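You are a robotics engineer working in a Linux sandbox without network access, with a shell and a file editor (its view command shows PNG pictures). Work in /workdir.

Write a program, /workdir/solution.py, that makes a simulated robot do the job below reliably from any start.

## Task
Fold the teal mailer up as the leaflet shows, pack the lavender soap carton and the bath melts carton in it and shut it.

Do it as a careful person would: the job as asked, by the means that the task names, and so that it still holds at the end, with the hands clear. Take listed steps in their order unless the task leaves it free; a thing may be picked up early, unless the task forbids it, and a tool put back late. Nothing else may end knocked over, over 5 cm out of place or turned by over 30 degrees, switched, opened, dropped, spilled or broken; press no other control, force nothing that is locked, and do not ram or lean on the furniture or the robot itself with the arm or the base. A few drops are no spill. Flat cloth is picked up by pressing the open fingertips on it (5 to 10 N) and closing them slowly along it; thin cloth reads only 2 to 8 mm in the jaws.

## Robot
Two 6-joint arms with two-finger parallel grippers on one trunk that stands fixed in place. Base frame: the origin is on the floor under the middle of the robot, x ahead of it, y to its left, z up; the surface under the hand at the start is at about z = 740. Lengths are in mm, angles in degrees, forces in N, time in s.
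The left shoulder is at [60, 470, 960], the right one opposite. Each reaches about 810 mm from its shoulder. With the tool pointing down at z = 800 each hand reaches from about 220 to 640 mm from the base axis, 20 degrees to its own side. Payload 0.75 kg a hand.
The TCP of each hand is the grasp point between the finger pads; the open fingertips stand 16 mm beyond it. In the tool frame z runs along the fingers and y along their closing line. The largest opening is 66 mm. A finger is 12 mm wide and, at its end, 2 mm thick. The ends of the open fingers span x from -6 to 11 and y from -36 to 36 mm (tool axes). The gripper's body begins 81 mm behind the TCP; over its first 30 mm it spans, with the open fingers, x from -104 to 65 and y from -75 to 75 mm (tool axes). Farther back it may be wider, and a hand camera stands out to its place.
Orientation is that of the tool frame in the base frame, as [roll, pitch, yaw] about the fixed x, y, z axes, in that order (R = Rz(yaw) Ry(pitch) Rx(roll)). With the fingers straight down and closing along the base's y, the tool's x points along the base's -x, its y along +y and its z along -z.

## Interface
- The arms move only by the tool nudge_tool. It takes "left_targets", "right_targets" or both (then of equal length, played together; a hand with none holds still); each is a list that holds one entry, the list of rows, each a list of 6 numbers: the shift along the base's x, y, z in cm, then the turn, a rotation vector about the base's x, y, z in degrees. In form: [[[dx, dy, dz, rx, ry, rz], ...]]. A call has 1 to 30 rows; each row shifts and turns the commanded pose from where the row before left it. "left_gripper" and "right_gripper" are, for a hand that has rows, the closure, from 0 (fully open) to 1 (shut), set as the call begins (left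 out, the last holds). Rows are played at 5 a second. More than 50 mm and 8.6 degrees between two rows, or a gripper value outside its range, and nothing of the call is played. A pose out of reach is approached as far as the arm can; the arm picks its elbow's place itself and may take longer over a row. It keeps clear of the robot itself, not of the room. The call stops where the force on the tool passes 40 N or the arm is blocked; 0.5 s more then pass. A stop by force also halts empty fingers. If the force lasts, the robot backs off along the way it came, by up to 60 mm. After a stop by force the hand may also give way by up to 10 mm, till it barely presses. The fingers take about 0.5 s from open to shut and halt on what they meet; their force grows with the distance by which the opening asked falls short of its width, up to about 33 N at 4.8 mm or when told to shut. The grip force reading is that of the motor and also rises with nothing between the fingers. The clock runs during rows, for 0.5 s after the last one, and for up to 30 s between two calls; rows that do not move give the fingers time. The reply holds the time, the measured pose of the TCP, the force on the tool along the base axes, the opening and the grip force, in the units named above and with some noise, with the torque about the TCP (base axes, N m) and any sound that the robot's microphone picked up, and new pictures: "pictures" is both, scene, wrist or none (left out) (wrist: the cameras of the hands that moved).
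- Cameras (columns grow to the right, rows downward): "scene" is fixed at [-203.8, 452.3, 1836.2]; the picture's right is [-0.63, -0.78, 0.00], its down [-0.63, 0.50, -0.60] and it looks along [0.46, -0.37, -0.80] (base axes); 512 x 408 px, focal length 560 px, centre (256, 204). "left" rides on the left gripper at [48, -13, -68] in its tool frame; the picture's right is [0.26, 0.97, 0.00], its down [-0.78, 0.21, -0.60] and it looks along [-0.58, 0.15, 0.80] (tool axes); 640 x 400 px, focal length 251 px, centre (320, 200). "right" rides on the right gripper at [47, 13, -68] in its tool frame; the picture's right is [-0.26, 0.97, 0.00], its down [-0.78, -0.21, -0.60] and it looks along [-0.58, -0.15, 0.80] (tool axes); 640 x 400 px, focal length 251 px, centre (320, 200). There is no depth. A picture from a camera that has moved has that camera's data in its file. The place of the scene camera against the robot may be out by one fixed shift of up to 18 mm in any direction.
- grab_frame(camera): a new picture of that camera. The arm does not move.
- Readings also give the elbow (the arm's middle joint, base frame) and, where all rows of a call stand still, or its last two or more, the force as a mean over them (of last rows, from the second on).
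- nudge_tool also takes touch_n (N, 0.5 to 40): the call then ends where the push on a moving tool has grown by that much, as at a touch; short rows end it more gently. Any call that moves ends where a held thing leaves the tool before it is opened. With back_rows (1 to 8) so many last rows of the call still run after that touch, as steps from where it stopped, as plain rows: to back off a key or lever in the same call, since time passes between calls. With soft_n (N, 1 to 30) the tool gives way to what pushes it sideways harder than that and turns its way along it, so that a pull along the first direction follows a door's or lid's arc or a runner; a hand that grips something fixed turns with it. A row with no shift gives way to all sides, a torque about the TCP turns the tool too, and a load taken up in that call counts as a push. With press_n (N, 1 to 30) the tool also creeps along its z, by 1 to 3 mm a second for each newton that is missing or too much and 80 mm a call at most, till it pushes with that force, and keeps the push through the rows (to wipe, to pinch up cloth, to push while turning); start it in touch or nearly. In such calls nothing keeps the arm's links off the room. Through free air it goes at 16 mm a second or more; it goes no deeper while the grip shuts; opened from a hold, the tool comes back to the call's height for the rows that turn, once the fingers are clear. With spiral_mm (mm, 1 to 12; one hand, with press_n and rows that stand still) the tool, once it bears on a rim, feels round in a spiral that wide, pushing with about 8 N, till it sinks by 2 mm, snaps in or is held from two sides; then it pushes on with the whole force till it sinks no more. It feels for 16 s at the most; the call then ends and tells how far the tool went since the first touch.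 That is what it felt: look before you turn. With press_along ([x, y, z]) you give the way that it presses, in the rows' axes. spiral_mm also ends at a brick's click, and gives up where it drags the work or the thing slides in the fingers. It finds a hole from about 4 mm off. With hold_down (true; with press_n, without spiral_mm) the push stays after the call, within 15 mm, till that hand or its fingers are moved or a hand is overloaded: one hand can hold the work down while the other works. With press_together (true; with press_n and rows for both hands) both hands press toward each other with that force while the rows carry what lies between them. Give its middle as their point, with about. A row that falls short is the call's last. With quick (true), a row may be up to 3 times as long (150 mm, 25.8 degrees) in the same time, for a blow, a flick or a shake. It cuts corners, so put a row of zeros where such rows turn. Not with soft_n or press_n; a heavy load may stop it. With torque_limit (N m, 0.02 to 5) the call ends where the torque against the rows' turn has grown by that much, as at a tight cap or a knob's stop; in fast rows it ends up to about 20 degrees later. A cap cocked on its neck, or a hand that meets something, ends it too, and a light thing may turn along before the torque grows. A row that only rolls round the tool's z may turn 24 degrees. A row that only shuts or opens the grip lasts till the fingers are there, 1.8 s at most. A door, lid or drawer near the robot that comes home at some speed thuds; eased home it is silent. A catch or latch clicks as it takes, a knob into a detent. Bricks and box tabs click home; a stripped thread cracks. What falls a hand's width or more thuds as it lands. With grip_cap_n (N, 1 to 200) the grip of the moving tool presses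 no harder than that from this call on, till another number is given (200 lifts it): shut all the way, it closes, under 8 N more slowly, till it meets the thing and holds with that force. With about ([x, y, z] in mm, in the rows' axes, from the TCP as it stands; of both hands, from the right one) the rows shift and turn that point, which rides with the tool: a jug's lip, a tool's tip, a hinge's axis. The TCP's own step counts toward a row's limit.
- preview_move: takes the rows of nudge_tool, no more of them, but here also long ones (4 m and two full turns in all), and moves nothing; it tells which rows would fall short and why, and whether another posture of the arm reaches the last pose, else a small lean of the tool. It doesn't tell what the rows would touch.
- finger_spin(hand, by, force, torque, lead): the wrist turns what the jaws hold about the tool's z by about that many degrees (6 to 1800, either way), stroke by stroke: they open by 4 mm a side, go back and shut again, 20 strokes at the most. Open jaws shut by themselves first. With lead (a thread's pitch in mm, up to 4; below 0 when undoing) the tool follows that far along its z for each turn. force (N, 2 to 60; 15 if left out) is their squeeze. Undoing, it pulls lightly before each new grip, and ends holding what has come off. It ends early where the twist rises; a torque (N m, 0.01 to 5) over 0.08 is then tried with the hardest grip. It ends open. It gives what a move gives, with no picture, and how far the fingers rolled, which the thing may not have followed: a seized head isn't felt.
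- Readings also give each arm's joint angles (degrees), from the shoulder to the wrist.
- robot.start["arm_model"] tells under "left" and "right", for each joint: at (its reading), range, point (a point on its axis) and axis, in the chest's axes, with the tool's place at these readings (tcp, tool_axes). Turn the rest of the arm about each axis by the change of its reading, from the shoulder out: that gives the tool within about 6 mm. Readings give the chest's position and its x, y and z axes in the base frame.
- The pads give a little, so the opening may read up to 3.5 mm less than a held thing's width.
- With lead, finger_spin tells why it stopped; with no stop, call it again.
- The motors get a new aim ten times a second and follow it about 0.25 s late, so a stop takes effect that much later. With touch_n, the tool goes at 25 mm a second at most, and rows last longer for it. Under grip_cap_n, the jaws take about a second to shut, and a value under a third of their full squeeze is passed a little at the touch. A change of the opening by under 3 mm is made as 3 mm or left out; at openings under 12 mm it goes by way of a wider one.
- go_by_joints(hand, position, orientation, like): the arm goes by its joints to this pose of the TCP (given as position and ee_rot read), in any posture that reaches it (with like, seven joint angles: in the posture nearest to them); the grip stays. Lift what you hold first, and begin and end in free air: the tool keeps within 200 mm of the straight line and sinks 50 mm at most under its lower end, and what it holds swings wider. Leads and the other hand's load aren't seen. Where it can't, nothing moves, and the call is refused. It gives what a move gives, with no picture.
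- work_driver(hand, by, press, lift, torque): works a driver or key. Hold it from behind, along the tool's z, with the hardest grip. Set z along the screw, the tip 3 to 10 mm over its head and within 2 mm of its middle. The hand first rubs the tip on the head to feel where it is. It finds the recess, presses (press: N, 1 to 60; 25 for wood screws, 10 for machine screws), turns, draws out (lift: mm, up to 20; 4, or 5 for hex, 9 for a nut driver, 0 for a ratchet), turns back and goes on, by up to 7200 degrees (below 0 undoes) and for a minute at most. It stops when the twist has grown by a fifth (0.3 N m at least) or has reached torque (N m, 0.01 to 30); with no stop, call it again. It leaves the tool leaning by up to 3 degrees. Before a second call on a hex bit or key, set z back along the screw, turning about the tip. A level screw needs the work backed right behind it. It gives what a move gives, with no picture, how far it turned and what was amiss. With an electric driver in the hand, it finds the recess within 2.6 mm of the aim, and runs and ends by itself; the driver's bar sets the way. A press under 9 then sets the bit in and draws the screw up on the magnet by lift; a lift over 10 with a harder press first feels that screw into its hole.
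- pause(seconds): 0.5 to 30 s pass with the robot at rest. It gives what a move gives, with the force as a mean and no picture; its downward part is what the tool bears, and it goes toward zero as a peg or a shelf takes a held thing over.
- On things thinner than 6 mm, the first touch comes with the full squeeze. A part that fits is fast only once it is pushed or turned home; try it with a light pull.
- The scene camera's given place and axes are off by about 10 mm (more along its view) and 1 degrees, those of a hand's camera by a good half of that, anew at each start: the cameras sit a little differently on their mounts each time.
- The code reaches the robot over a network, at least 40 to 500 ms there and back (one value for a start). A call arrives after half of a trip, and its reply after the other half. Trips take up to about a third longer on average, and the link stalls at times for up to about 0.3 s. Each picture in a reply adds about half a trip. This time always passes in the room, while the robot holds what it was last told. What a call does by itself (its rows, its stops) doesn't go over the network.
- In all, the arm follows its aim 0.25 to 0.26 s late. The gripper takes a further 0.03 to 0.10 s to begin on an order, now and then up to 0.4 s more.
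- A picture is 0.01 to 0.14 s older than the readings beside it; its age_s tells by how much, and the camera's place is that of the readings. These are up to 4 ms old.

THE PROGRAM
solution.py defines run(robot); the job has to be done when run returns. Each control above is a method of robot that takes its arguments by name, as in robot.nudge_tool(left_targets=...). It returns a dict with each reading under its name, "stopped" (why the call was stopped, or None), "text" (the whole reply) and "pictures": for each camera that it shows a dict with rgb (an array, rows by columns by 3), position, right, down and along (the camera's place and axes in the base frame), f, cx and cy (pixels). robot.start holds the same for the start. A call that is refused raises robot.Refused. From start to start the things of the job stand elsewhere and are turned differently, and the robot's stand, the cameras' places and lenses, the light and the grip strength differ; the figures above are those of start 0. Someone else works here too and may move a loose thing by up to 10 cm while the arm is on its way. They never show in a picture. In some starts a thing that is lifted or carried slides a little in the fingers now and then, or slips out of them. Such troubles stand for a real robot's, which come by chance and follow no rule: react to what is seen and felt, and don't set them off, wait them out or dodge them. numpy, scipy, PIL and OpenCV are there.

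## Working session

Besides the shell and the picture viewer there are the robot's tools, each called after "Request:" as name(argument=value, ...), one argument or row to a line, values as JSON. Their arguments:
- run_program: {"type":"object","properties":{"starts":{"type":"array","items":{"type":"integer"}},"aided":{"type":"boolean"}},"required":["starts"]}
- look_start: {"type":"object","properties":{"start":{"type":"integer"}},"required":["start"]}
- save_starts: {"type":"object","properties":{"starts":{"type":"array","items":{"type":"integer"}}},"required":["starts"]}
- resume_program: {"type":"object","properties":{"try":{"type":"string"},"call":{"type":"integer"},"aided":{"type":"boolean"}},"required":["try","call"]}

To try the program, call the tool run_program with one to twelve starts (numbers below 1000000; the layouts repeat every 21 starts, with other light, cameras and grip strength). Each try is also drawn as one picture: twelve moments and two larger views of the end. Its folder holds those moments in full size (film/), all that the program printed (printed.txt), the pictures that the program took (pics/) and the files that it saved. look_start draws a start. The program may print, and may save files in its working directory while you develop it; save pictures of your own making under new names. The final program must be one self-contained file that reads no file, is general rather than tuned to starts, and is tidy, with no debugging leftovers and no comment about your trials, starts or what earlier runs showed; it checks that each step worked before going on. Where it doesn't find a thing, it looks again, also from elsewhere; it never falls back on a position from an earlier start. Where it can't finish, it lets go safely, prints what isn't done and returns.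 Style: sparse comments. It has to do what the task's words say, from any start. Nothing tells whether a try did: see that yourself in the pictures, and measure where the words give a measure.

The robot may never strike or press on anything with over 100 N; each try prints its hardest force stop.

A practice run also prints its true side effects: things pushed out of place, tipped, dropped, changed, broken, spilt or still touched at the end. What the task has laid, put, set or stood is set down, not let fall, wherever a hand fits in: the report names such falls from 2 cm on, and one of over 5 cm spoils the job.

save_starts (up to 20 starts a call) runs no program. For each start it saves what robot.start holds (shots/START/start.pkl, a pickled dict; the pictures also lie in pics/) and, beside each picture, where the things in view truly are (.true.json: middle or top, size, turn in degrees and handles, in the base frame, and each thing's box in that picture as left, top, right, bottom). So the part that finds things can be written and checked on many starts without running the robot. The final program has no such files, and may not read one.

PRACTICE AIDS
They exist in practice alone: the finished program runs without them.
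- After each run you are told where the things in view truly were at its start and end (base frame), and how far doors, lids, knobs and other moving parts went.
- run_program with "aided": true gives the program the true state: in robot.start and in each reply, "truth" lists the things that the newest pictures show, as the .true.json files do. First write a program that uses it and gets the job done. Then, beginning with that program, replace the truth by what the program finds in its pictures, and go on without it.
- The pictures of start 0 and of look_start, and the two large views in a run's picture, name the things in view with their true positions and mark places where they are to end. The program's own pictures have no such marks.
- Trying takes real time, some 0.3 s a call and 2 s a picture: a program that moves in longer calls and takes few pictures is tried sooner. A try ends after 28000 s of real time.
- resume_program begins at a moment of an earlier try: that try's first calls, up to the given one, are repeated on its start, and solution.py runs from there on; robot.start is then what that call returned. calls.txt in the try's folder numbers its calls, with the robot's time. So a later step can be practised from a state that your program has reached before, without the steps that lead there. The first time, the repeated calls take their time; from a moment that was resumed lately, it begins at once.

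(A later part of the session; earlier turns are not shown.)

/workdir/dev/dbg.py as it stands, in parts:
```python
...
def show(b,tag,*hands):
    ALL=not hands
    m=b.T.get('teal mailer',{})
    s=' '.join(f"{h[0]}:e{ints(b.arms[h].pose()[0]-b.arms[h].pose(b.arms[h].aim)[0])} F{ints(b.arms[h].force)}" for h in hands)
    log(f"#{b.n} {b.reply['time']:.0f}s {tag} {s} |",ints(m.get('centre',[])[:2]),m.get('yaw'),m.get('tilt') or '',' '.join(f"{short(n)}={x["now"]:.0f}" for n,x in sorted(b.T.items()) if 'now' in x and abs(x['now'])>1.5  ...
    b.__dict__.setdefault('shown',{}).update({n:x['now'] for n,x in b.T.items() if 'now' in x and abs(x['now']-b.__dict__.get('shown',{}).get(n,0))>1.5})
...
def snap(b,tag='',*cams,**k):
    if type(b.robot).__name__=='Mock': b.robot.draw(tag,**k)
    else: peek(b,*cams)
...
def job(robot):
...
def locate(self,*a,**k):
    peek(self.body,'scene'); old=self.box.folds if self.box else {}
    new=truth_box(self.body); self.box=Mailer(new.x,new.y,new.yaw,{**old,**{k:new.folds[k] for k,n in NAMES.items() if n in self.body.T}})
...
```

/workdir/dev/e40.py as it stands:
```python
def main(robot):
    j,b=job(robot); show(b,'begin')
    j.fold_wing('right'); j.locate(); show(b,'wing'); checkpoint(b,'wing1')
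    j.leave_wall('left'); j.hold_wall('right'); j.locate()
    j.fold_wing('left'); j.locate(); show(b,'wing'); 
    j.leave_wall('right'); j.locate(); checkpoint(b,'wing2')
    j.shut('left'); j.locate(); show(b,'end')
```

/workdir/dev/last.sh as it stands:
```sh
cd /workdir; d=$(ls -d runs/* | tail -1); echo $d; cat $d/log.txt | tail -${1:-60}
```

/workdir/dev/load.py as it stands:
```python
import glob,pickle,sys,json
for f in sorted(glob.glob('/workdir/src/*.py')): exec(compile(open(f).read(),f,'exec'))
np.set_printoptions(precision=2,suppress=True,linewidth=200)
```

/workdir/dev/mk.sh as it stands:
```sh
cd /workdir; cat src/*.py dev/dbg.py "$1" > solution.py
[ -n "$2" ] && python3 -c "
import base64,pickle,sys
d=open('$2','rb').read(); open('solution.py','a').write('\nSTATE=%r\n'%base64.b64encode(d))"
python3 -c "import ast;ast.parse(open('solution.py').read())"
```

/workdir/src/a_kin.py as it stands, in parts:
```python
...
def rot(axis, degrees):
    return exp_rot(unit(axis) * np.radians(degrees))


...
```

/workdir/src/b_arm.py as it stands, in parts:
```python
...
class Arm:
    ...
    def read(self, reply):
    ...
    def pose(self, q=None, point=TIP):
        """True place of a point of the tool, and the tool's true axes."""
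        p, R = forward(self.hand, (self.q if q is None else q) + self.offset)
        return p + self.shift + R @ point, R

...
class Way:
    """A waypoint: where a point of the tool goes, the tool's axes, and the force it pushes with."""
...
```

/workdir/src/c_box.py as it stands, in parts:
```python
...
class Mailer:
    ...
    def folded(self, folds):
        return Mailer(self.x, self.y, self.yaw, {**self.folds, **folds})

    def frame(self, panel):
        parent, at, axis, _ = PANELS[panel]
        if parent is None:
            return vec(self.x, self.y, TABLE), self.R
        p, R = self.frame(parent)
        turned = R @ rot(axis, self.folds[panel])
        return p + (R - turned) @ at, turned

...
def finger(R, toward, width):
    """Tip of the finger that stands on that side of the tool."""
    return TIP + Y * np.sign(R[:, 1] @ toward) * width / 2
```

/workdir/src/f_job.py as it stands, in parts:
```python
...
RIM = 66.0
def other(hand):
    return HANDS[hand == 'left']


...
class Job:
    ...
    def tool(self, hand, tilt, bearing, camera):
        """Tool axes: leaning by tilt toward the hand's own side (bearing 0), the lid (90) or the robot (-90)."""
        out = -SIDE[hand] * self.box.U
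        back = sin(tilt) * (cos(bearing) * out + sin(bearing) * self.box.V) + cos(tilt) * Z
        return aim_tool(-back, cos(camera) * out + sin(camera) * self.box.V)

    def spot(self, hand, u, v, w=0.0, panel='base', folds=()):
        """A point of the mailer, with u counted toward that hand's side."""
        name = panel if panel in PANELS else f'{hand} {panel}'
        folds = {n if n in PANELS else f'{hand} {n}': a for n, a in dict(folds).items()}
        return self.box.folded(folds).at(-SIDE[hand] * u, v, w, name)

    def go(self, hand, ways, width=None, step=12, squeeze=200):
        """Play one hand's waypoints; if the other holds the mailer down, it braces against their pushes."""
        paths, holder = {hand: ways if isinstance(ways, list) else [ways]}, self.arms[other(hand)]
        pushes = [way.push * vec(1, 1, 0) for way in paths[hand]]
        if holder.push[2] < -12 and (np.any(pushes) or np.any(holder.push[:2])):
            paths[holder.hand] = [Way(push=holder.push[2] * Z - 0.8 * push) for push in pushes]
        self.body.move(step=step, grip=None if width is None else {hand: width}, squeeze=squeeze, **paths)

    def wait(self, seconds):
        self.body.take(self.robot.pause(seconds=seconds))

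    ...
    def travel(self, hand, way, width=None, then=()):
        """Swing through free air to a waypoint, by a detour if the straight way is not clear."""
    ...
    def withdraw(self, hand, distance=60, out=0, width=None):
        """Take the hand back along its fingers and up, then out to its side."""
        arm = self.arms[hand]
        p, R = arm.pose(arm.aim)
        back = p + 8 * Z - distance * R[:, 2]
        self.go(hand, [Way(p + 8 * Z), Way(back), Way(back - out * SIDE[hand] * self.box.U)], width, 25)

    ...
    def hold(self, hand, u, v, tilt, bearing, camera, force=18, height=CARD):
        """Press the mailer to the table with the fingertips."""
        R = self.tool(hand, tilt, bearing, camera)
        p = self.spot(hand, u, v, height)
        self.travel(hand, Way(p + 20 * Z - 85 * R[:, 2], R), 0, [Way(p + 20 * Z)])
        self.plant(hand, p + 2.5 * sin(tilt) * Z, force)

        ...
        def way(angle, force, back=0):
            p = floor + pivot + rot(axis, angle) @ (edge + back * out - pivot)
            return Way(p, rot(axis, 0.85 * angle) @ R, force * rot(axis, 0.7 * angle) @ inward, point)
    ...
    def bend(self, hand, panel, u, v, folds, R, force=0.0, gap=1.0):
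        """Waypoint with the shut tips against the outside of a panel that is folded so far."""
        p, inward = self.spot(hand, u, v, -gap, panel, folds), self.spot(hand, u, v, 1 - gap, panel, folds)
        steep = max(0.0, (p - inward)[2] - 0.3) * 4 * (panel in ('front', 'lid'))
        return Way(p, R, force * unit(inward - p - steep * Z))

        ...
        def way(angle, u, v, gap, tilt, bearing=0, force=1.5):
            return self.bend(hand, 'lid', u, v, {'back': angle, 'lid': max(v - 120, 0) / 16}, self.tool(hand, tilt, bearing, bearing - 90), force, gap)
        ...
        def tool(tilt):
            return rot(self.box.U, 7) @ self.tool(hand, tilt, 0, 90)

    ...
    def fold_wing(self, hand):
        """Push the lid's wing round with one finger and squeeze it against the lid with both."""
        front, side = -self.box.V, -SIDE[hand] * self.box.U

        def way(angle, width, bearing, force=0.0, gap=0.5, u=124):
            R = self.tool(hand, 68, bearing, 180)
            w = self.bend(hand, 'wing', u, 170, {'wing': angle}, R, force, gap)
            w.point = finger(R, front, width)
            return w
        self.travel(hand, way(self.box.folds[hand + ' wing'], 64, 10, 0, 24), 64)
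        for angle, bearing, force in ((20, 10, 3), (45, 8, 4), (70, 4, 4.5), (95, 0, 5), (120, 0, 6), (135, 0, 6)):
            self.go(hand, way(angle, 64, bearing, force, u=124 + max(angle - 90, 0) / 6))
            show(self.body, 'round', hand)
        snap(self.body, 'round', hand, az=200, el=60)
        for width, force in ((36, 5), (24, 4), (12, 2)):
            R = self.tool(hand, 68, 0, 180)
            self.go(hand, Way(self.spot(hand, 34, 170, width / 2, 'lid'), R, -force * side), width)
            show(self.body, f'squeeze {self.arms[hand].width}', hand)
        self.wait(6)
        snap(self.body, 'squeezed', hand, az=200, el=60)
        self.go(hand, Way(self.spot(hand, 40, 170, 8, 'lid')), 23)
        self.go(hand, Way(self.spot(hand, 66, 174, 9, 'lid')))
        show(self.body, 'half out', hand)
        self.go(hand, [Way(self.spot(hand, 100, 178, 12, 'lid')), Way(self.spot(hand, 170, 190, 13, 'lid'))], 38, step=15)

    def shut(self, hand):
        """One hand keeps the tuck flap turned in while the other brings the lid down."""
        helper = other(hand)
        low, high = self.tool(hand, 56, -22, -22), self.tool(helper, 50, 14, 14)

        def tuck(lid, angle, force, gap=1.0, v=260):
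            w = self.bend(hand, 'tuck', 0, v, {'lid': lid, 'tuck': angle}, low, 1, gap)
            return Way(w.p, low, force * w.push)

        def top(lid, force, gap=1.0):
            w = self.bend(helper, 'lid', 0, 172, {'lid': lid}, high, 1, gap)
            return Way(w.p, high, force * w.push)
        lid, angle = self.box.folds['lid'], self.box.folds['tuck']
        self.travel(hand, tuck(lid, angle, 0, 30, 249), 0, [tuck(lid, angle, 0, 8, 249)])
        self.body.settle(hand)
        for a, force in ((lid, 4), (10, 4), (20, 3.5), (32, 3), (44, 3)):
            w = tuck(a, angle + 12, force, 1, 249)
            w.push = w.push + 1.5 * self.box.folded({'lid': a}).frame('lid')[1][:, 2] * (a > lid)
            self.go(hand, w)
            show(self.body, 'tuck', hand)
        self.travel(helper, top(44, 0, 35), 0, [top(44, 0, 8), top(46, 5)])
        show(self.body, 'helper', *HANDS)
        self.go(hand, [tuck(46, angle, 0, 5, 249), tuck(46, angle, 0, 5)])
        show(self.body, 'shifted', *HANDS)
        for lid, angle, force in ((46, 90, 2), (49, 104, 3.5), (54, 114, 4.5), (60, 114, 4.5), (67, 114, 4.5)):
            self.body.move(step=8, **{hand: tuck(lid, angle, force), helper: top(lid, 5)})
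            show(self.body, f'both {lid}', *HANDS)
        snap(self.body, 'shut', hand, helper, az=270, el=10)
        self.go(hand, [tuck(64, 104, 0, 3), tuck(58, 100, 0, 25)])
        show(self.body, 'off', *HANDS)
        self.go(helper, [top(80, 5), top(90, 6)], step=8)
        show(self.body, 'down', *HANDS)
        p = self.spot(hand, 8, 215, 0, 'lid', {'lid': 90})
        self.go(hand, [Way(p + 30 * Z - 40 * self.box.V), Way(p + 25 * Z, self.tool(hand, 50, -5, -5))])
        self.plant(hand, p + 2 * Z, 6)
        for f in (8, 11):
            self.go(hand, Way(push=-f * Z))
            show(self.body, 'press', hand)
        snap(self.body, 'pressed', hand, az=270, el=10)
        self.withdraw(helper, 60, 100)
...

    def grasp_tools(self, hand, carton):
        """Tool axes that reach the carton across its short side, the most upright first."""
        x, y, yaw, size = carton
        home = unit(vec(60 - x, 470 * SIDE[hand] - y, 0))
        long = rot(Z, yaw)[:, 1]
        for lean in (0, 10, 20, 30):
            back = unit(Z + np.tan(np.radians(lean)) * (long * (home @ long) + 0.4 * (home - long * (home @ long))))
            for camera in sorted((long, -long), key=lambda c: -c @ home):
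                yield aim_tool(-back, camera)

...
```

View /workdir/runs/069_start15/film.png

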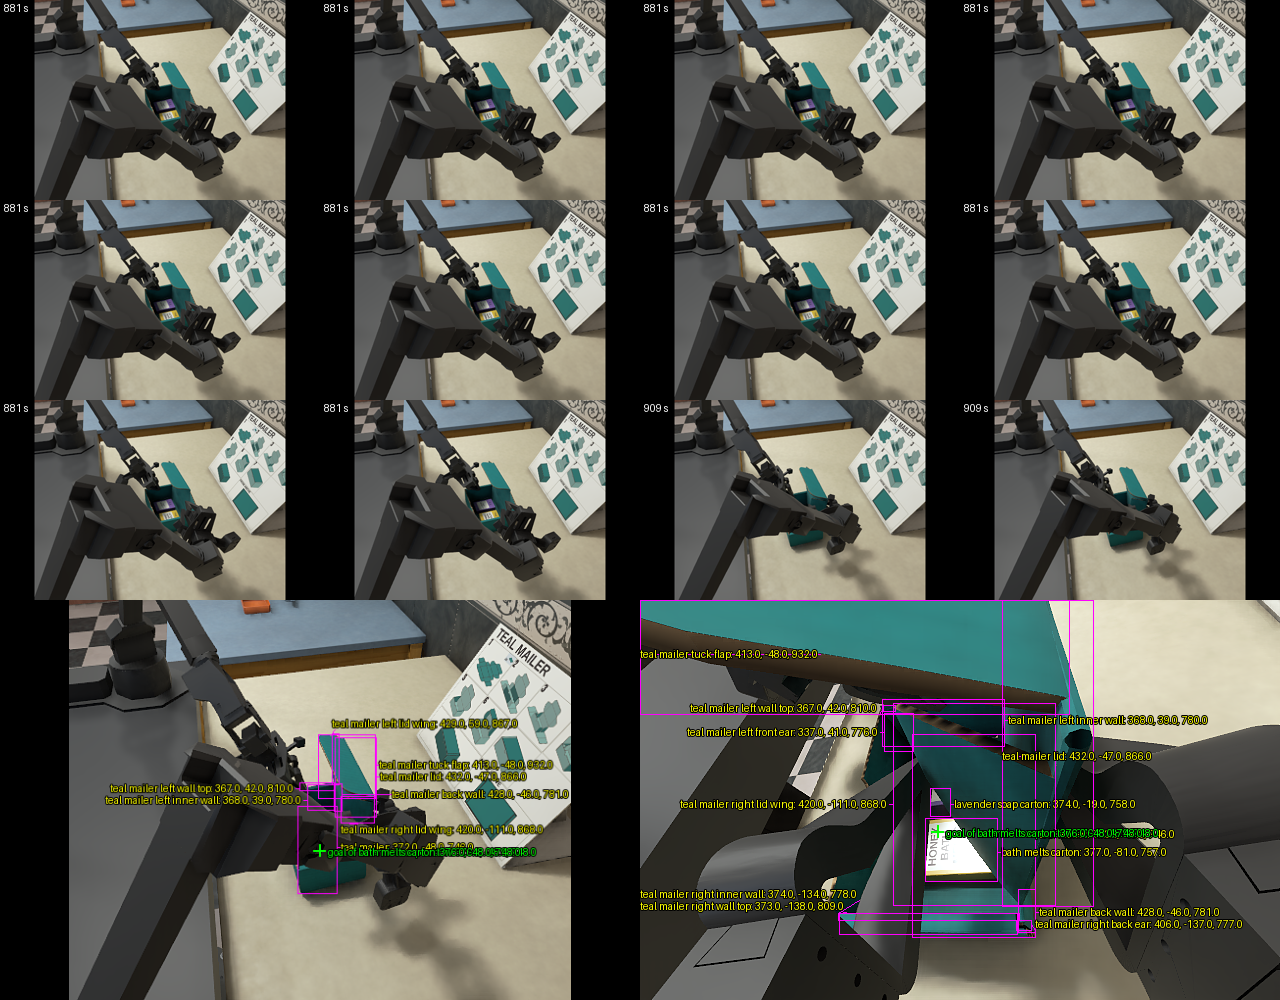

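```bash
cd /workdir; python3 - <<'E'
s=open('src/f_job.py').read()
a=s.index("        for angle, bearing, force in ((20, 10, 3)"); b=s.index("    def shut(self")
s=s[:a]+'''        for angle, bearing, force in ((20, 10, 2.5), (45, 8, 3), (70, 4, 3), (95, 0, 3.5), (120, 0, 5), (135, 0, 6)):
            self.go(hand, way(angle, 64, bearing, force, u=121))
            show(self.body, 'round', hand)
        snap(self.body, 'round', hand, az=200, el=60)
        for width, u, force in ((31, 53, 4), (21, 48, 2), (12, 46, 0.5)):
            R = self.tool(hand, 68, 0, 180)
            self.go(hand, Way(self.spot(hand, u, 174, width / 2, 'lid'), R, -force * side), width)
            show(self.body, f'squeeze {self.arms[hand].width}', hand)
        self.wait(6)
        snap(self.body, 'squeezed', hand, az=200, el=60)
        self.go(hand, Way(self.spot(hand, 54, 174, 9, 'lid')), 26)
        self.go(hand, Way(self.spot(hand, 70, 176, 11, 'lid')), 34)
        show(self.body, 'half out', hand)
        self.go(hand, [Way(self.spot(hand, 100, 178, 12, 'lid')), Way(self.spot(hand, 170, 190, 13, 'lid'))], step=15)

'''+s[b:]
open('src/f_job.py','w').write(s)
E
sh dev/mk.sh dev/e40.py runs/063_start15/tuck.ck
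```

```text
(no output)
```

Request:
resume_program(
  try="runs/063_start15",
  call=499,
  aided=true,
)

```text
start 15: the program ran to its end; ended at 1023 s after 82 calls; force stops 0; side effects: none; picture: runs/070_start15/film.png
truly, at the start (base frame, mm): teal mailer middle [348.0, 19.0, 741.0], turned -96.0 degrees; lavender soap carton middle [535.0, 204.0, 749.0], turned 55.0 degrees; teal mailer inside top [352.0, 19.0, 743.0], turned -96.0 degrees; bath melts carton middle [442.0, -269.0, 749.0], turned -25.0 degrees; teal mailer right inner wall middle [327.0, -174.0, 741.0], turned to 0.0 degrees (shut 90.0, open 0.0); teal mailer right wall top middle [330.0, -140.0, 741.0], turned to 0.0 degrees (shut 90.0, open 0.0); teal mailer right outer wall middle [334.0, -105.0, 741.0], turned to -0.0 degrees (shut 90.0, open 0.0); teal mailer right front ear middle [249.0, -86.0, 741.0], turned to -0.0 degrees (shut 90.0, open 0.0); teal mailer right back ear middle [422.0, -105.0, 741.0], turned to 0.0 degrees (shut 90.0, open 0.0); teal mailer front wall middle [261.0, 29.0, 741.0], turned to 0.0 degrees (shut 90.0, open 0.0); teal mailer right lid wing middle [510.0, -105.0, 741.0], turned to 0.0 degrees (shut 90.0, open 0.0); teal mailer back wall middle [436.0, 9.0, 741.0], turned to -0.0 degrees (shut 90.0, open 0.0); teal mailer lid middle [521.0, 0.0, 741.0], turned to -0.0 degrees (shut 90.0, open 0.0); teal mailer left front ear middle [275.0, 143.0, 741.0], turned to -0.0 degrees (shut 90.0, open 0.0); teal mailer left outer wall middle [362.0, 143.0, 741.0], turned to -0.0 degrees (shut 90.0, open 0.0)
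truly, at the end (base frame, mm): teal mailer middle [383.0, -3.0, 741.0], turned -86.0 degrees; teal mailer right wall top middle [390.0, -93.0, 804.0], turned to 93.6 degrees (shut 90.0, open 0.0); teal mailer right lid wing middle [386.0, -81.0, 818.0], turned to 97.8 degrees (shut 90.0, open 0.0); teal mailer left wall top middle [377.0, 87.0, 805.0], turned to 84.2 degrees (shut 90.0, open 0.0); teal mailer left lid wing middle [374.0, 77.0, 818.0], turned to 96.1 degrees (shut 90.0, open 0.0); teal mailer right outer wall middle [390.0, -96.0, 773.0], turned to 89.6 degrees (shut 90.0, open 0.0); teal mailer left inner wall middle [377.0, 84.0, 774.0], turned to 95.1 degrees (shut 90.0, open 0.0); teal mailer lid middle [394.0, -2.0, 836.0], turned to 53.4 degrees (shut 90.0, open 0.0); teal mailer tuck flap middle [324.0, -7.0, 857.0], turned to 58.8 degrees (shut 90.0, open 0.0); teal mailer back wall middle [439.0, 2.0, 773.0], turned to 91.2 degrees (shut 90.0, open 0.0); teal mailer front wall middle [328.0, -7.0, 773.0], turned to 90.9 degrees (shut 90.0, open 0.0); mailer leaflet middle [774.0, 36.0, 873.0], turned -91.0 degrees
truly, parts that move: teal mailer right inner wall turns from 90 (shut) to 0 (open) degrees: 0 at the start, 0 to 85.7 on the way, 85.7 at the end; teal mailer right wall top turns from 90 (shut) to 0 (open) degrees: 0 at the start, 0 to 94.9 on the way, 93.6 at the end; teal mailer right outer wall turns from 90 (shut) to 0 (open) degrees: -0 at the start, -0 to 89.7 on the way, 89.6 at the end; teal mailer right front ear turns from 90 (shut) to 0 (open) degrees: -0 at the start, -0 to 89.5 on the way, 89.5 at the end; teal mailer right back ear turns from 90 (shut) to 0 (open) degrees: 0 at the start, 0 to 89.5 on the way, 89.5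 at the end; teal mailer front wall turns from 90 (shut) to 0 (open) degrees: 0 at the start, 0 to 91.2 on the way, 90.9 at the end; teal mailer right lid wing turns from 90 (shut) to 0 (open) degrees: 0 at the start, -1.8 to 167.4 on the way, 97.8 at the end; teal mailer back wall turns from 90 (shut) to 0 (open) degrees: -0 at the start, -0 to 91.2 on the way, 91.2 at the end
```

```bash
cd /workdir; sh dev/last.sh 70
```

```text
runs/070_start15
   ! 0 taken
#500 881s begin  | 407,-3 -86.0  BW=90 FW=89 LBE=90 LFE=90 LIW=96 LOW=90 LWT=84 RLW=-2 RWT=94 TF=72 
#502 888s round r:e-2,0,-3 F7,1,-4 | 406,-3 -87.0  RBE=90 RIW=85 RLW=17 ROW=90 
#503 889s round r:e-1,-1,-3 F5,-1,-3 | 406,-3 -87.0 1 RLW=37 
#504 890s round r:e0,-1,-2 F5,-2,-3 | 406,-3 -87.0 1 RLW=64 
#505 891s round r:e-3,3,-1 F4,0,-3 | 406,-3 -87.0  RLW=102 
#506 892s round r:e1,4,2 F-4,-4,3 | 406,-3 -87.0  RLW=127 
#507 893s round r:e4,1,3 F-4,-3,0 | 406,-3 -87.0  L=-3 RLW=138 
#509 894s squeeze 31.5 r:e-2,3,-2 F6,0,0 | 407,-3 -86.0  RLW=141 
#510 895s squeeze 19.6 r:e0,1,1 F-2,-3,2 | 406,-3 -86.0  RLW=157 
#511 896s squeeze 12.4 r:e1,1,0 F-4,-3,2 | 407,-3 -86.0  L=-2 RLW=167 
#515 905s half out r:e0,-1,-2 F3,1,-1 | 407,-3 -86.0  RLW=120 
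#517 908s wing  | 407,-3 -86.0  BW=90 FW=90 LFE=90 LIW=96 LOW=90 LWT=84 RBE=90 RIW=85 RLW=98 ROW=90 RWT=94 
CHECKPOINT wing1 517 907.6
#524 928s wall 8.5 r:e1,1,0 F-2,-3,1 | 408,0 -86.0  RFE=90 
#530 946s round l:e-1,1,-2 F7,-1,-3 | 408,0 -86.0  BW=91 L=5 
#531 947s round l:e-2,2,-2 F5,2,-4 | 408,0 -86.0 1  
#532 948s round l:e2,3,0 F6,1,-3 | 408,0 -86.0 1  
#533 949s round l:e0,0,0 F4,-1,-2 | 408,0 -86.0 1  
#534 950s round l:e3,0,4 F-4,4,1 | 408,0 -86.0 1 L=-2 
#535 951s round l:e7,2,5 F-4,3,1 | 408,0 -86.0  L=-4 
#537 952s squeeze 31.1 l:e-1,-1,0 F3,0,-2 | 408,0 -87.0  LLW=139 
#538 953s squeeze 19.1 l:e1,0,3 F-3,4,0 | 408,0 -87.0  LLW=156 
#539 954s squeeze 12.4 l:e0,0,2 F-4,2,1 | 408,0 -87.0  LLW=166 
#543 963s half out l:e1,1,-1 F3,-2,-2 | 409,0 -87.0  LLW=116 
#545 965s wing  | 409,0 -87.0  BW=90 FW=90 LBE=90 LIW=95 LLW=96 LOW=90 LWT=84 RFE=90 RIW=86 RLW=98 ROW=90 RWT=95 
CHECKPOINT wing2 549 970.8
#555 984s tuck l:e0,1,1 F1,-1,3 | 409,0 -87.0  L=6 
#556 985s tuck l:e0,0,0 F4,-2,2 | 402,-1 -88.0  L=16 
#557 986s tuck l:e1,0,1 F3,-2,2 | 402,-1 -88.0  L=26 
#558 987s tuck l:e1,1,2 F2,-2,1 | 402,-1 -88.0  L=39 
#559 988s tuck l:e3,2,1 F0,0,4 | 398,-1 -88.0  L=50 
#561 1000s helper l:e2,3,-2 F0,0,3 r:e-3,-2,-11 F5,2,-1 | 397,-1 -88.0   
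#562 1001s shifted l:e3,0,3 F3,-3,1 r:e-4,-2,-11 F3,2,-1 | 380,-3 -85.0   
#563 1002s both 46 l:e4,1,4 F-2,1,3 r:e-5,-2,-11 F1,2,-1 | 380,-3 -85.0  L=52 
#564 1004s both 49 l:e9,4,3 F-2,2,2 r:e-4,-3,-11 F4,3,-2 | 380,-3 -85.0  L=55 
#565 1004s both 54 l:e13,5,5 F-3,2,3 r:e-4,-3,-11 F4,2,-1 | 381,-3 -85.0  L=59 
#566 1006s both 60 l:e16,7,7 F1,0,3 r:e-3,-4,-12 F3,2,-2 | 384,-3 -86.0  L=65 
#567 1006s both 67 l:e18,7,7 F1,1,4 r:e-3,-4,-10 F1,1,0 | 384,-3 -86.0  L=76 
#570 1008s off l:e1,1,1 F2,-2,-1 r:e-3,-3,-9 F2,1,4 | 383,-3 -86.0  L=73 
#571 1010s down l:e1,1,1 F2,-2,-2 r:e5,0,6 F2,1,10 | 383,-3 -86.0  L=82 TF=69 
#576 1016s press l:e0,0,0 F0,0,11 | 383,-3 -86.0  FW=91 L=86 TF=52 
#577 1017s press l:e1,2,-1 F-1,1,13 | 383,-3 -86.0   
#581 1023s end  | 383,-3 -86.0  BW=91 LIW=95 LLW=96 LWT=84 L=53 RLW=98 ROW=90 RWT=94 TF=59 
```

```bash
cd /workdir; python3 - <<'E'
s=open('src/f_job.py').read()
a=s.index("    def shut(self"); b=s.index("    def grasp_tools(self")
s=s[:a]+'''    def shut(self, hand):
        """Straddle the lid's front edge, which keeps the tuck flap turned in, and bring the lid down."""
        def way(lid, tuck, width, gap=0.5, force=0.0):
            R = rot(self.box.U, 0.42 * lid) @ self.tool(hand, 22 - 0.1 * lid, 0, 180)
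            w = self.bend(hand, 'tuck', -12, 256, {'lid': lid, 'tuck': tuck}, R, 0, gap)
            return Way(w.p, R, -force * self.box.folded({'lid': lid}).frame('lid')[1][:, 1], finger(R, -self.box.V, width))
        self.hold(other(hand), 90, -4, 48, 0, 90, 20, RIM)
        self.locate()
        show(self.body, 'held', other(hand))
        lid, tuck = self.box.folds['lid'], self.box.folds['tuck']
        self.travel(hand, way(lid, tuck, 46, 30), 46)
        for a, t, width, force in ((lid, tuck, 46, 1), (lid, 98, 40, 4), (lid + 5, 114, 31, 6), (20, 116, 28, 6), (35, 116, 27, 6), (50, 116, 27, 6),
                                   (58, 116, 27, 6), (64, 116, 27, 5), (70, 112, 30, 3)):
            self.go(hand, way(a, t, width, 0.5, force), width)
            show(self.body, f'shut {a:.0f} w{self.arms[hand].width}', hand)
            if a in (20, 70):
                snap(self.body, 'shut', hand, az=270, el=10)
        R = self.arms[hand].pose(self.arms[hand].aim)[1]
        point = finger(R, self.box.V, 54)
        self.go(hand, Way(self.spot(hand, -12, 205, 0, 'lid', {'lid': 73}), push=-3 * Z, point=point), 54)
        show(self.body, 'opened', hand)
        for a in (80, 90):
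            self.go(hand, Way(self.spot(hand, -12, 205, 0, 'lid', {'lid': a}), push=-4 * Z, point=point))
            show(self.body, 'down', hand)
        for f in (7, 10, 14):
            self.go(hand, Way(push=-f * Z, point=point))
            show(self.body, 'press', hand)
        snap(self.body, 'pressed', hand, az=270, el=10)
        self.withdraw(hand, 60, 150)
        self.withdraw(other(hand), 60, 80)

'''+s[b:]
open('src/f_job.py','w').write(s)
E
cat > dev/e40.py <<'E'
def main(robot):
    j,b=job(robot); show(b,'begin')
    j.shut('left'); j.locate(); show(b,'end'); wait(b,10); j.locate(); show(b,'later')
E
sh dev/mk.sh dev/e40.py;  python3 dev/mock.py "x=405,y=0,yaw=-90,stiff=1.0,folds={**BOXED,'tuck':72,'left wing':97,'right wing':97},cartons={'lavender soap carton':(405,29,90,(52,76,19)),'bath melts carton':(405,-34,-90,(46,70,18))}" | head -48
```

```text
#3 5s begin  | 405,0 -90.0  BW=90 FW=89 LBE=90 LFE=90 LIW=90 LLW=97 LOW=90 LWT=90 RBE=90 RFE=90 RIW=90 RLW=97 ROW=90 RWT=90 TF=72 
#10 19s held r:e0,0,0 F2,1,22 | 404,0 -90.0  RWT=92 r_tipp~right top:10 r_tipm~right top:10
#13 29s shut 1 w46.0 l:e0,0,-1 F8,-8,3 | 404,0 -90.1  TF=77 r_tipp~right top:6 r_tipm~right top:6 l_tipp~tuck:1
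#14 30s shut 1 w40.0 l:e-1,0,-1 F6,-6,5 | 404,0 -90.1  L=4 TF=102 l_tipp~tuck:4 r_tipp~right top:6 r_tipm~right top:6
#15 31s shut 6 w31.1 l:e-1,0,-1 F4,-5,7 | 404,0 -90.1  L=7 TF=119 l_tipp~tuck:7 r_tipp~right top:6 r_tipm~right top:6
#16 32s shut 20 w28.1 l:e0,0,0 F2,-5,7 | 404,0 -90.1  BW=92 L=18 l_tipp~tuck:7 r_tipp~right top:6 r_tipm~right top:6
#17 33s shut 35 w27.6 l:e2,0,2 F1,-5,6 | 404,0 -90.2  L=31 TF=120 l_tipp~tuck:7 r_tipp~right top:8 r_tipm~right top:8 l_tipm~lid:5
#18 34s shut 50 w27.8 l:e5,0,3 F0,-5,4 | 404,0 -90.3  BW=86 L=54 TF=114 l_tipp~tuck:7 l_tipm~lid:10 r_tipp~right top:11 r_tipm~right top:11
#19 35s shut 58 w27.9 l:e5,0,5 F-3,-2,6 | 404,0 -90.3  BW=84 L=64 TF=111 l_tipp~tuck:7 l_tipm~lid:9 r_tipp~right top:11 r_tipm~right top:11
#20 36s shut 64 w27.8 l:e4,0,4 F-3,-1,5 | 404,0 -90.4  L=72 TF=108 l_tipp~tuck:7 l_tipm~lid:9 r_tipp~right top:12 r_tipm~right top:12
EXC Failed('the left arm cannot reach [357. -12. 816.] (5, [ 64.  35.  89. -34.  33. 173.])') main:1036 shut:847 go:423 move:947 move:245 plan:238
  {'left': array([ 62.,  34.,  87., -28.,  34., 168.]), 'right': array([ 33.,  32., 108.,  80.,  39., 148.])} real 7s
```

```bash
cd /workdir; sed -i 's/self.tool(hand, 22 - 0.1 \* lid, 0, 180)/self.tool(hand, 22 - 0.1 * lid, 0, 0)/' src/f_job.py
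sh dev/mk.sh dev/e40.py;  python3 dev/mock.py "x=405,y=0,yaw=-90,stiff=1.0,folds={**BOXED,'tuck':72,'left wing':97,'right wing':97},cartons={'lavender soap carton':(405,29,90,(52,76,19)),'bath melts carton':(405,-34,-90,(46,70,18))}" | sed 's/r_tip[pm]~right top:[0-9]*//g' | tail -14; sh dev/mk.sh dev/e40.py runs/070_start15/wing2.ck
```

```text
#17 34s shut 35 w27.6 l:e2,0,2 F1,-5,6 | 404,0 -90.2  L=31 TF=120 l_tipm~tuck:7   l_tipp~lid:5
#18 35s shut 50 w27.8 l:e5,0,3 F0,-5,4 | 404,0 -90.3  BW=86 L=54 TF=114 l_tipp~lid:10 l_tipm~tuck:7  
#19 36s shut 58 w27.9 l:e5,0,5 F-3,-2,6 | 404,0 -90.3  BW=84 L=64 TF=111 l_tipp~lid:9 l_tipm~tuck:7  
#20 37s shut 64 w27.8 l:e4,0,4 F-3,-1,5 | 404,0 -90.4  L=72 TF=108 l_tipp~lid:9 l_tipm~tuck:7  
#21 38s shut 70 w30.5 l:e1,0,2 F-3,0,4 | 405,0 -90.6  L=79 TF=98 l_tipm~tuck:6   l_tipp~lid:5
#22 39s opened l:e8,3,1 F5,-5,2 | 405,0 -90.6  BW=92 FW=83 L=69 TF=99 l_tipm~tuck:4   front~tuck:1 l_tipp~lid:4 l_tipm~front:1
#23 39s down l:e11,3,11 F1,3,15 | 405,0 -90.5   l_tipp~lid:4 l_tipm~front:15   front~tuck:1
#24 40s down l:e14,0,26 F-4,11,27 | 405,-1 -90.3   l_tipp~lid:4 l_tipm~front:29   front~tuck:1
#25 41s press l:e12,-2,26 F-4,10,28 | 405,-1 -90.2   l_tipp~lid:4 l_tipm~front:30   front~tuck:1
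#26 42s press l:e12,-3,26 F3,2,31 | 405,-2 -90.1   l_tipm~front:31   front~tuck:1 l_tipp~lid:4
#27 43s press l:e11,-5,25 F5,0,36 | 405,-2 -90.0   l_tipp~lid:4 l_tipm~front:36   front~tuck:1
#30 50s end  | 405,-2 -90.0  BW=92 FW=89 LBE=90 LFE=90 LIW=90 LLW=97 LOW=90 LWT=90 L=45 RBE=90 RFE=90 RIW=90 RLW=97 ROW=90 RWT=90 TF=73 l_tipp~lid:5 l_tipm~front:28   front~tuck:1
#32 60s later  | 404,-2 -90.1  BW=92 FW=89 LBE=90 LFE=90 LIW=90 LLW=97 LOW=90 LWT=90 L=45 RBE=90 RFE=90 RIW=90 RLW=97 ROW=90 RWT=90 TF=73 
  {'left': array([ 59.,   8., 128., -47.,  22.,   6.]), 'right': array([ 16.,  19., 120.,  68.,  50., 145.])} real 15s
```

Request:
resume_program(
  try="runs/070_start15",
  call=549,
  aided=true,
)

```text
start 15: the program ran to its end; ended at 988 s after 7 calls; force stops 0; side effects: gift box right roll is still touched; picture: runs/071_start15/film.png
truly, at the start (base frame, mm): teal mailer middle [348.0, 19.0, 741.0], turned -96.0 degrees; lavender soap carton middle [535.0, 204.0, 749.0], turned 55.0 degrees; teal mailer inside top [352.0, 19.0, 743.0], turned -96.0 degrees; bath melts carton middle [442.0, -269.0, 749.0], turned -25.0 degrees; teal mailer right inner wall middle [327.0, -174.0, 741.0], turned to 0.0 degrees (shut 90.0, open 0.0); teal mailer right wall top middle [330.0, -140.0, 741.0], turned to 0.0 degrees (shut 90.0, open 0.0); teal mailer right outer wall middle [334.0, -105.0, 741.0], turned to -0.0 degrees (shut 90.0, open 0.0); teal mailer right front ear middle [249.0, -86.0, 741.0], turned to -0.0 degrees (shut 90.0, open 0.0); teal mailer right back ear middle [422.0, -105.0, 741.0], turned to 0.0 degrees (shut 90.0, open 0.0); teal mailer front wall middle [261.0, 29.0, 741.0], turned to 0.0 degrees (shut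 90.0, open 0.0); teal mailer right lid wing middle [510.0, -105.0, 741.0], turned to 0.0 degrees (shut 90.0, open 0.0); teal mailer back wall middle [436.0, 9.0, 741.0], turned to -0.0 degrees (shut 90.0, open 0.0); teal mailer lid middle [521.0, 0.0, 741.0], turned to -0.0 degrees (shut 90.0, open 0.0); teal mailer left front ear middle [275.0, 143.0, 741.0], turned to -0.0 degrees (shut 90.0, open 0.0); teal mailer left outer wall middle [362.0, 143.0, 741.0], turned to -0.0 degrees (shut 90.0, open 0.0)
truly, at the end (base frame, mm): teal mailer middle [409.0, 0.0, 742.0], turned -87.0 degrees; lavender soap carton middle [410.0, 30.0, 753.0], turned 93.0 degrees; teal mailer inside top [413.0, 0.0, 743.0], turned -87.0 degrees; bath melts carton middle [415.0, -32.0, 752.0], turned 92.0 degrees; teal mailer right wall top middle [413.0, -90.0, 804.0], turned to 93.7 degrees (shut 90.0, open 0.0); teal mailer right outer wall middle [414.0, -94.0, 773.0], turned to 89.6 degrees (shut 90.0, open 0.0); teal mailer right inner wall middle [413.0, -86.0, 773.0], turned to 85.7 degrees (shut 90.0, open 0.0); teal mailer right front ear middle [382.0, -92.0, 772.0], turned to 89.5 degrees (shut 90.0, open 0.0); teal mailer right back ear middle [445.0, -89.0, 771.0], turned to 89.5 degrees (shut 90.0, open 0.0); teal mailer right lid wing middle [446.0, -77.0, 860.0], turned to 97.9 degrees (shut 90.0, open 0.0); teal mailer left lid wing middle [438.0, 81.0, 860.0], turned to 96.2 degrees (shut 90.0, open 0.0); teal mailer front wall middle [352.0, -3.0, 773.0], turned to 89.5 degrees (shut 90.0, open 0.0); teal mailer lid middle [465.0, 3.0, 859.0], turned to -1.1 degrees (shut 90.0, open 0.0); teal mailer back wall middle [465.0, 3.0, 773.0], turned to 90.4 degrees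 (shut 90.0, open 0.0); teal mailer left wall top middle [404.0, 90.0, 805.0], turned to 84.2 degrees (shut 90.0, open 0.0); teal mailer left outer wall middle [404.0, 93.0, 773.0], turned to 89.6 degrees (shut 90.0, open 0.0)
truly, parts that move: teal mailer right inner wall turns from 90 (shut) to 0 (open) degrees: 0 at the start, 0 to 85.7 on the way, 85.7 at the end; teal mailer right wall top turns from 90 (shut) to 0 (open) degrees: 0 at the start, 0 to 94.9 on the way, 93.7 at the end; teal mailer right outer wall turns from 90 (shut) to 0 (open) degrees: -0 at the start, -0 to 89.7 on the way, 89.6 at the end; teal mailer right front ear turns from 90 (shut) to 0 (open) degrees: -0 at the start, -0 to 89.5 on the way, 89.5 at the end; teal mailer right back ear turns from 90 (shut) to 0 (open) degrees: 0 at the start, 0 to 89.5 on the way, 89.5 at the end; teal mailer front wall turns from 90 (shut) to 0 (open) degrees: 0 at the start, 0 to 89.5 on the way, 89.5 at the end; teal mailer right lid wing turns from 90 (shut) to 0 (open) degrees: 0 at the start, -1.8 to 167.4 on the way, 97.9 at the end; teal mailer back wall turns from 90 (shut) to 0 (open) degrees: -0 at the start, -0 to 90.4 on the way, 90.4 at the end
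```

```bash
cd /workdir; sh dev/last.sh 70
```

```text
runs/071_start15
   ! 0 taken
#550 971s begin  | 409,0 -87.0  LBE=90 LFE=90 LIW=95 LLW=96 LOW=90 LWT=84 RBE=90 RFE=90 RIW=86 RLW=98 ROW=90 RWT=94 
#556 988s held r:e0,0,0 F0,2,20 | 409,0 -87.0  BW=90 FW=90 
EXC Failed('the left arm cannot reach [452. -10. 953.]') main:1036 shut:844 travel:443 posture:159
```

```bash
cd /workdir; python3 - <<'E'
s=open('src/f_job.py').read()
s=s.replace("self.tool(hand, 22 - 0.1 * lid, 0, 0)","self.tool(hand, 36 - 0.25 * lid, 0, 0)").replace("'tuck', -12, 256,","'tuck', -6, 256,").replace("way(lid, tuck, 46, 30), 46)","way(lid, tuck, 46, 22), 46)")
a=s.index("        R = self.arms[hand].pose(self.arms[hand].aim)[1]\n        point = finger(R, self.box.V, 54)"); b=s.index("        for f in (7, 10, 14):")
s=s[:a]+'''        R = rot(self.box.U, -4) @ self.tool(hand, 20, 0, 0)
        for a, width in ((72, 36), (80, 48), (90, 48)):
            point = finger(R, self.box.V, width)
            self.go(hand, Way(self.spot(hand, -6, 207, 0, 'lid', {'lid': a}), R, -3 * Z, point), width)
            show(self.body, 'down', hand)
'''+s[b:]
s=s.replace("(64, 116, 27, 5), (70, 112, 30, 3)):","(64, 116, 27, 5), (68, 114, 28, 4)):").replace("if a in (20, 70):","if a in (20, 68):")
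open('src/f_job.py','w').write(s)
E
sh dev/mk.sh dev/e40.py;  python3 dev/mock.py "x=409,y=0,yaw=-87,stiff=1.0,folds={**BOXED,'tuck':72,'left wing':97,'right wing':97},cartons={'lavender soap carton':(405,29,90,(52,76,19)),'bath melts carton':(405,-34,-90,(46,70,18))}" | sed 's/r_tip[pm]~right top:[0-9]*//g' | tail -12; sh dev/mk.sh dev/e40.py runs/070_start15/wing2.ck
```

```text
#18 33s shut 58 w27.8 l:e5,0,5 F-2,-2,6 | 409,0 -87.3  BW=84 L=64 TF=112 l_tipp~lid:9 l_tipm~tuck:7  
#19 34s shut 64 w27.8 l:e4,0,4 F-3,-1,5 | 409,0 -87.4  L=72 TF=109 l_tipp~lid:9 l_tipm~tuck:8  
#20 34s shut 68 w28.7 l:e3,0,4 F-2,-1,4 | 409,0 -87.4  L=76 TF=104 l_tipm~tuck:6   l_tipp~lid:7
#21 36s down l:e5,2,1 F-2,3,3 | 409,0 -87.4  BW=92 FW=83 L=69 TF=99 l_tipm~tuck:5   front~tuck:1 l_tipp~lid:5
#22 37s down l:e7,2,1 F4,-3,4 | 409,0 -87.4  L=77 TF=97 l_tipp~lid:4   front~tuck:2
#23 38s down l:e6,2,1 F3,-2,4 | 409,0 -87.4  FW=87 L=88 TF=91 l_tipp~lid:4   front~tuck:1
#24 39s press l:e3,3,-3 F2,-1,7 | 409,0 -87.4  FW=88 L=92 TF=88 l_tipp~lid:6   front~tuck:1 base~tuck:1
#25 40s press l:e3,3,-3 F2,-1,11 | 409,0 -87.4   l_tipp~lid:10   base~tuck:3 front~tuck:1
#26 41s press l:e-1,2,-4 F-1,2,20 | 405,-1 -88.1  RIW=88 RWT=93 l_tipp~lid:23   base~tuck:7 front~tuck:1
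#29 48s end  | 406,0 -87.5  BW=92 FW=83 LBE=90 LFE=90 LIW=90 LLW=97 LOW=90 LWT=90 L=79 RBE=90 RFE=90 RIW=90 RLW=97 ROW=90 RWT=90 TF=97 l_tipp~lid:22   base~tuck:7 front~tuck:1
#31 58s later  | 404,0 -87.6  BW=92 FW=83 LBE=90 LFE=90 LIW=90 LLW=97 LOW=90 LWT=90 L=78 RBE=90 RFE=90 RIW=90 RLW=97 ROW=90 RWT=90 TF=97 front~tuck:1
  {'left': array([ 38.,  14., 109.,  23.,  49., -62.]), 'right': array([ 15.,  22., 115.,  64.,  54., 147.])} real 11s
```

Request:
resume_program(
  try="runs/070_start15",
  call=549,
  aided=true,
)

```text
start 15: the program ran to its end; ended at 1036 s after 35 calls; force stops 0; side effects: none; picture: runs/072_start15/film.png
truly, at the start (base frame, mm): teal mailer middle [348.0, 19.0, 741.0], turned -96.0 degrees; lavender soap carton middle [535.0, 204.0, 749.0], turned 55.0 degrees; teal mailer inside top [352.0, 19.0, 743.0], turned -96.0 degrees; bath melts carton middle [442.0, -269.0, 749.0], turned -25.0 degrees; teal mailer right inner wall middle [327.0, -174.0, 741.0], turned to 0.0 degrees (shut 90.0, open 0.0); teal mailer right wall top middle [330.0, -140.0, 741.0], turned to 0.0 degrees (shut 90.0, open 0.0); teal mailer right outer wall middle [334.0, -105.0, 741.0], turned to -0.0 degrees (shut 90.0, open 0.0); teal mailer right front ear middle [249.0, -86.0, 741.0], turned to -0.0 degrees (shut 90.0, open 0.0); teal mailer right back ear middle [422.0, -105.0, 741.0], turned to 0.0 degrees (shut 90.0, open 0.0); teal mailer front wall middle [261.0, 29.0, 741.0], turned to 0.0 degrees (shut 90.0, open 0.0); teal mailer right lid wing middle [510.0, -105.0, 741.0], turned to 0.0 degrees (shut 90.0, open 0.0); teal mailer back wall middle [436.0, 9.0, 741.0], turned to -0.0 degrees (shut 90.0, open 0.0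); teal mailer lid middle [521.0, 0.0, 741.0], turned to -0.0 degrees (shut 90.0, open 0.0); teal mailer left front ear middle [275.0, 143.0, 741.0], turned to -0.0 degrees (shut 90.0, open 0.0); teal mailer left outer wall middle [362.0, 143.0, 741.0], turned to -0.0 degrees (shut 90.0, open 0.0)
truly, at the end (base frame, mm): teal mailer middle [409.0, 0.0, 741.0], turned -87.0 degrees; teal mailer left wall top middle [405.0, 90.0, 805.0], turned to 84.2 degrees (shut 90.0, open 0.0); teal mailer right wall top middle [413.0, -91.0, 804.0], turned to 93.7 degrees (shut 90.0, open 0.0); teal mailer left inner wall middle [405.0, 86.0, 774.0], turned to 95.1 degrees (shut 90.0, open 0.0); teal mailer right outer wall middle [414.0, -94.0, 773.0], turned to 89.6 degrees (shut 90.0, open 0.0); teal mailer right inner wall middle [413.0, -87.0, 773.0], turned to 85.7 degrees (shut 90.0, open 0.0); teal mailer right lid wing middle [414.0, -79.0, 779.0], turned to 97.8 degrees (shut 90.0, open 0.0); teal mailer lid middle [409.0, 0.0, 802.0], turned to 91.1 degrees (shut 90.0, open 0.0); teal mailer front wall middle [352.0, -3.0, 773.0], turned to 89.2 degrees (shut 90.0, open 0.0); teal mailer tuck flap middle [355.0, -3.0, 772.0], turned to 88.5 degrees (shut 90.0, open 0.0); teal mailer back wall middle [465.0, 2.0, 773.0], turned to 91.2 degrees (shut 90.0, open 0.0); mailer leaflet middle [774.0, 36.0, 873.0], turned -91.0 degrees
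truly, parts that move: teal mailer right inner wall turns from 90 (shut) to 0 (open) degrees: 0 at the start, 0 to 85.7 on the way, 85.7 at the end; teal mailer right wall top turns from 90 (shut) to 0 (open) degrees: 0 at the start, 0 to 94.1 on the way, 93.7 at the end; teal mailer right outer wall turns from 90 (shut) to 0 (open) degrees: -0 at the start, -0 to 89.7 on the way, 89.6 at the end; teal mailer right front ear turns from 90 (shut) to 0 (open) degrees: -0 at the start, -0 to 89.5 on the way, 89.5 at the end; teal mailer right back ear turns from 90 (shut) to 0 (open) degrees: 0 at the start, 0 to 0 on the way, 0 at the end; teal mailer front wall turns from 90 (shut) to 0 (open) degrees: 0 at the start, 0 to 89.5 on the way, 89.2 at the end; teal mailer right lid wing turns from 90 (shut) to 0 (open) degrees: 0 at the start, 0 to 97.9 on the way, 97.8 at the end; teal mailer back wall turns from 90 (shut) to 0 (open) degrees: -0 at the start, -0 to 91.2 on the way, 91.2 at the end
```

```bash
cd /workdir; sh dev/last.sh 70
```

```text
runs/072_start15
   ! 0 taken
#550 971s begin  | 409,0 -87.0  LFE=90 LIW=95 LLW=96 LOW=90 LWT=84 RFE=90 RIW=86 RLW=98 ROW=90 RWT=94 TF=72 
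#559 990s held r:e0,0,-1 F1,1,19 | 409,0 -87.0  BW=90 FW=90 
#562 1002s shut -1 w45.8 l:e3,4,0 F5,-4,1 | 409,0 -87.0  TF=74 
#563 1003s shut -1 w39.8 l:e2,4,1 F2,-2,4 | 409,0 -87.0  TF=99 
#564 1004s shut 4 w30.8 l:e2,4,3 F2,-1,6 | 409,0 -87.0  L=6 TF=116 
#565 1005s shut 20 w28.1 l:e6,4,7 F1,-1,7 | 409,0 -87.0  L=18 
#567 1007s shut 35 w29.2 l:e9,4,10 F0,-1,8 | 409,0 -87.0  L=26 
#568 1008s shut 50 w27.6 l:e4,2,7 F-4,0,8 | 409,0 -87.0  L=48 
#569 1009s shut 58 w27.8 l:e5,1,7 F-6,0,8 | 409,0 -87.0  BW=88 L=58 
#570 1010s shut 64 w27.4 l:e3,1,6 F-5,0,6 | 409,0 -87.0  L=67 
#571 1011s shut 68 w27.4 l:e2,1,4 F-5,1,5 | 409,0 -87.0  L=72 
#573 1013s down l:e8,3,2 F-1,2,2 | 409,0 -87.0  BW=91 L=68 TF=104 
#574 1014s down l:e7,5,-1 F3,-2,2 | 409,0 -87.0  L=80 TF=98 
#575 1015s down l:e8,5,1 F2,2,4 | 409,0 -87.0  L=89 TF=90 
#576 1016s press l:e7,6,-2 F4,-1,6 | 409,0 -87.0  L=91 TF=88 
#577 1017s press l:e7,6,-2 F4,-2,8 | 409,0 -87.0   
#578 1018s press l:e7,6,-2 F3,-1,12 | 409,0 -87.0   
#582 1025s end  | 409,0 -87.0  BW=91 FW=89 LFE=90 LIW=95 LLW=96 LWT=84 L=91 RIW=86 RLW=98 ROW=90 RWT=94 TF=88 
#584 1036s later  | 409,0 -87.0  BW=91 FW=89 LFE=90 LIW=95 LWT=84 L=91 RIW=86 RLW=98 ROW=90 RWT=94 TF=88 
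```

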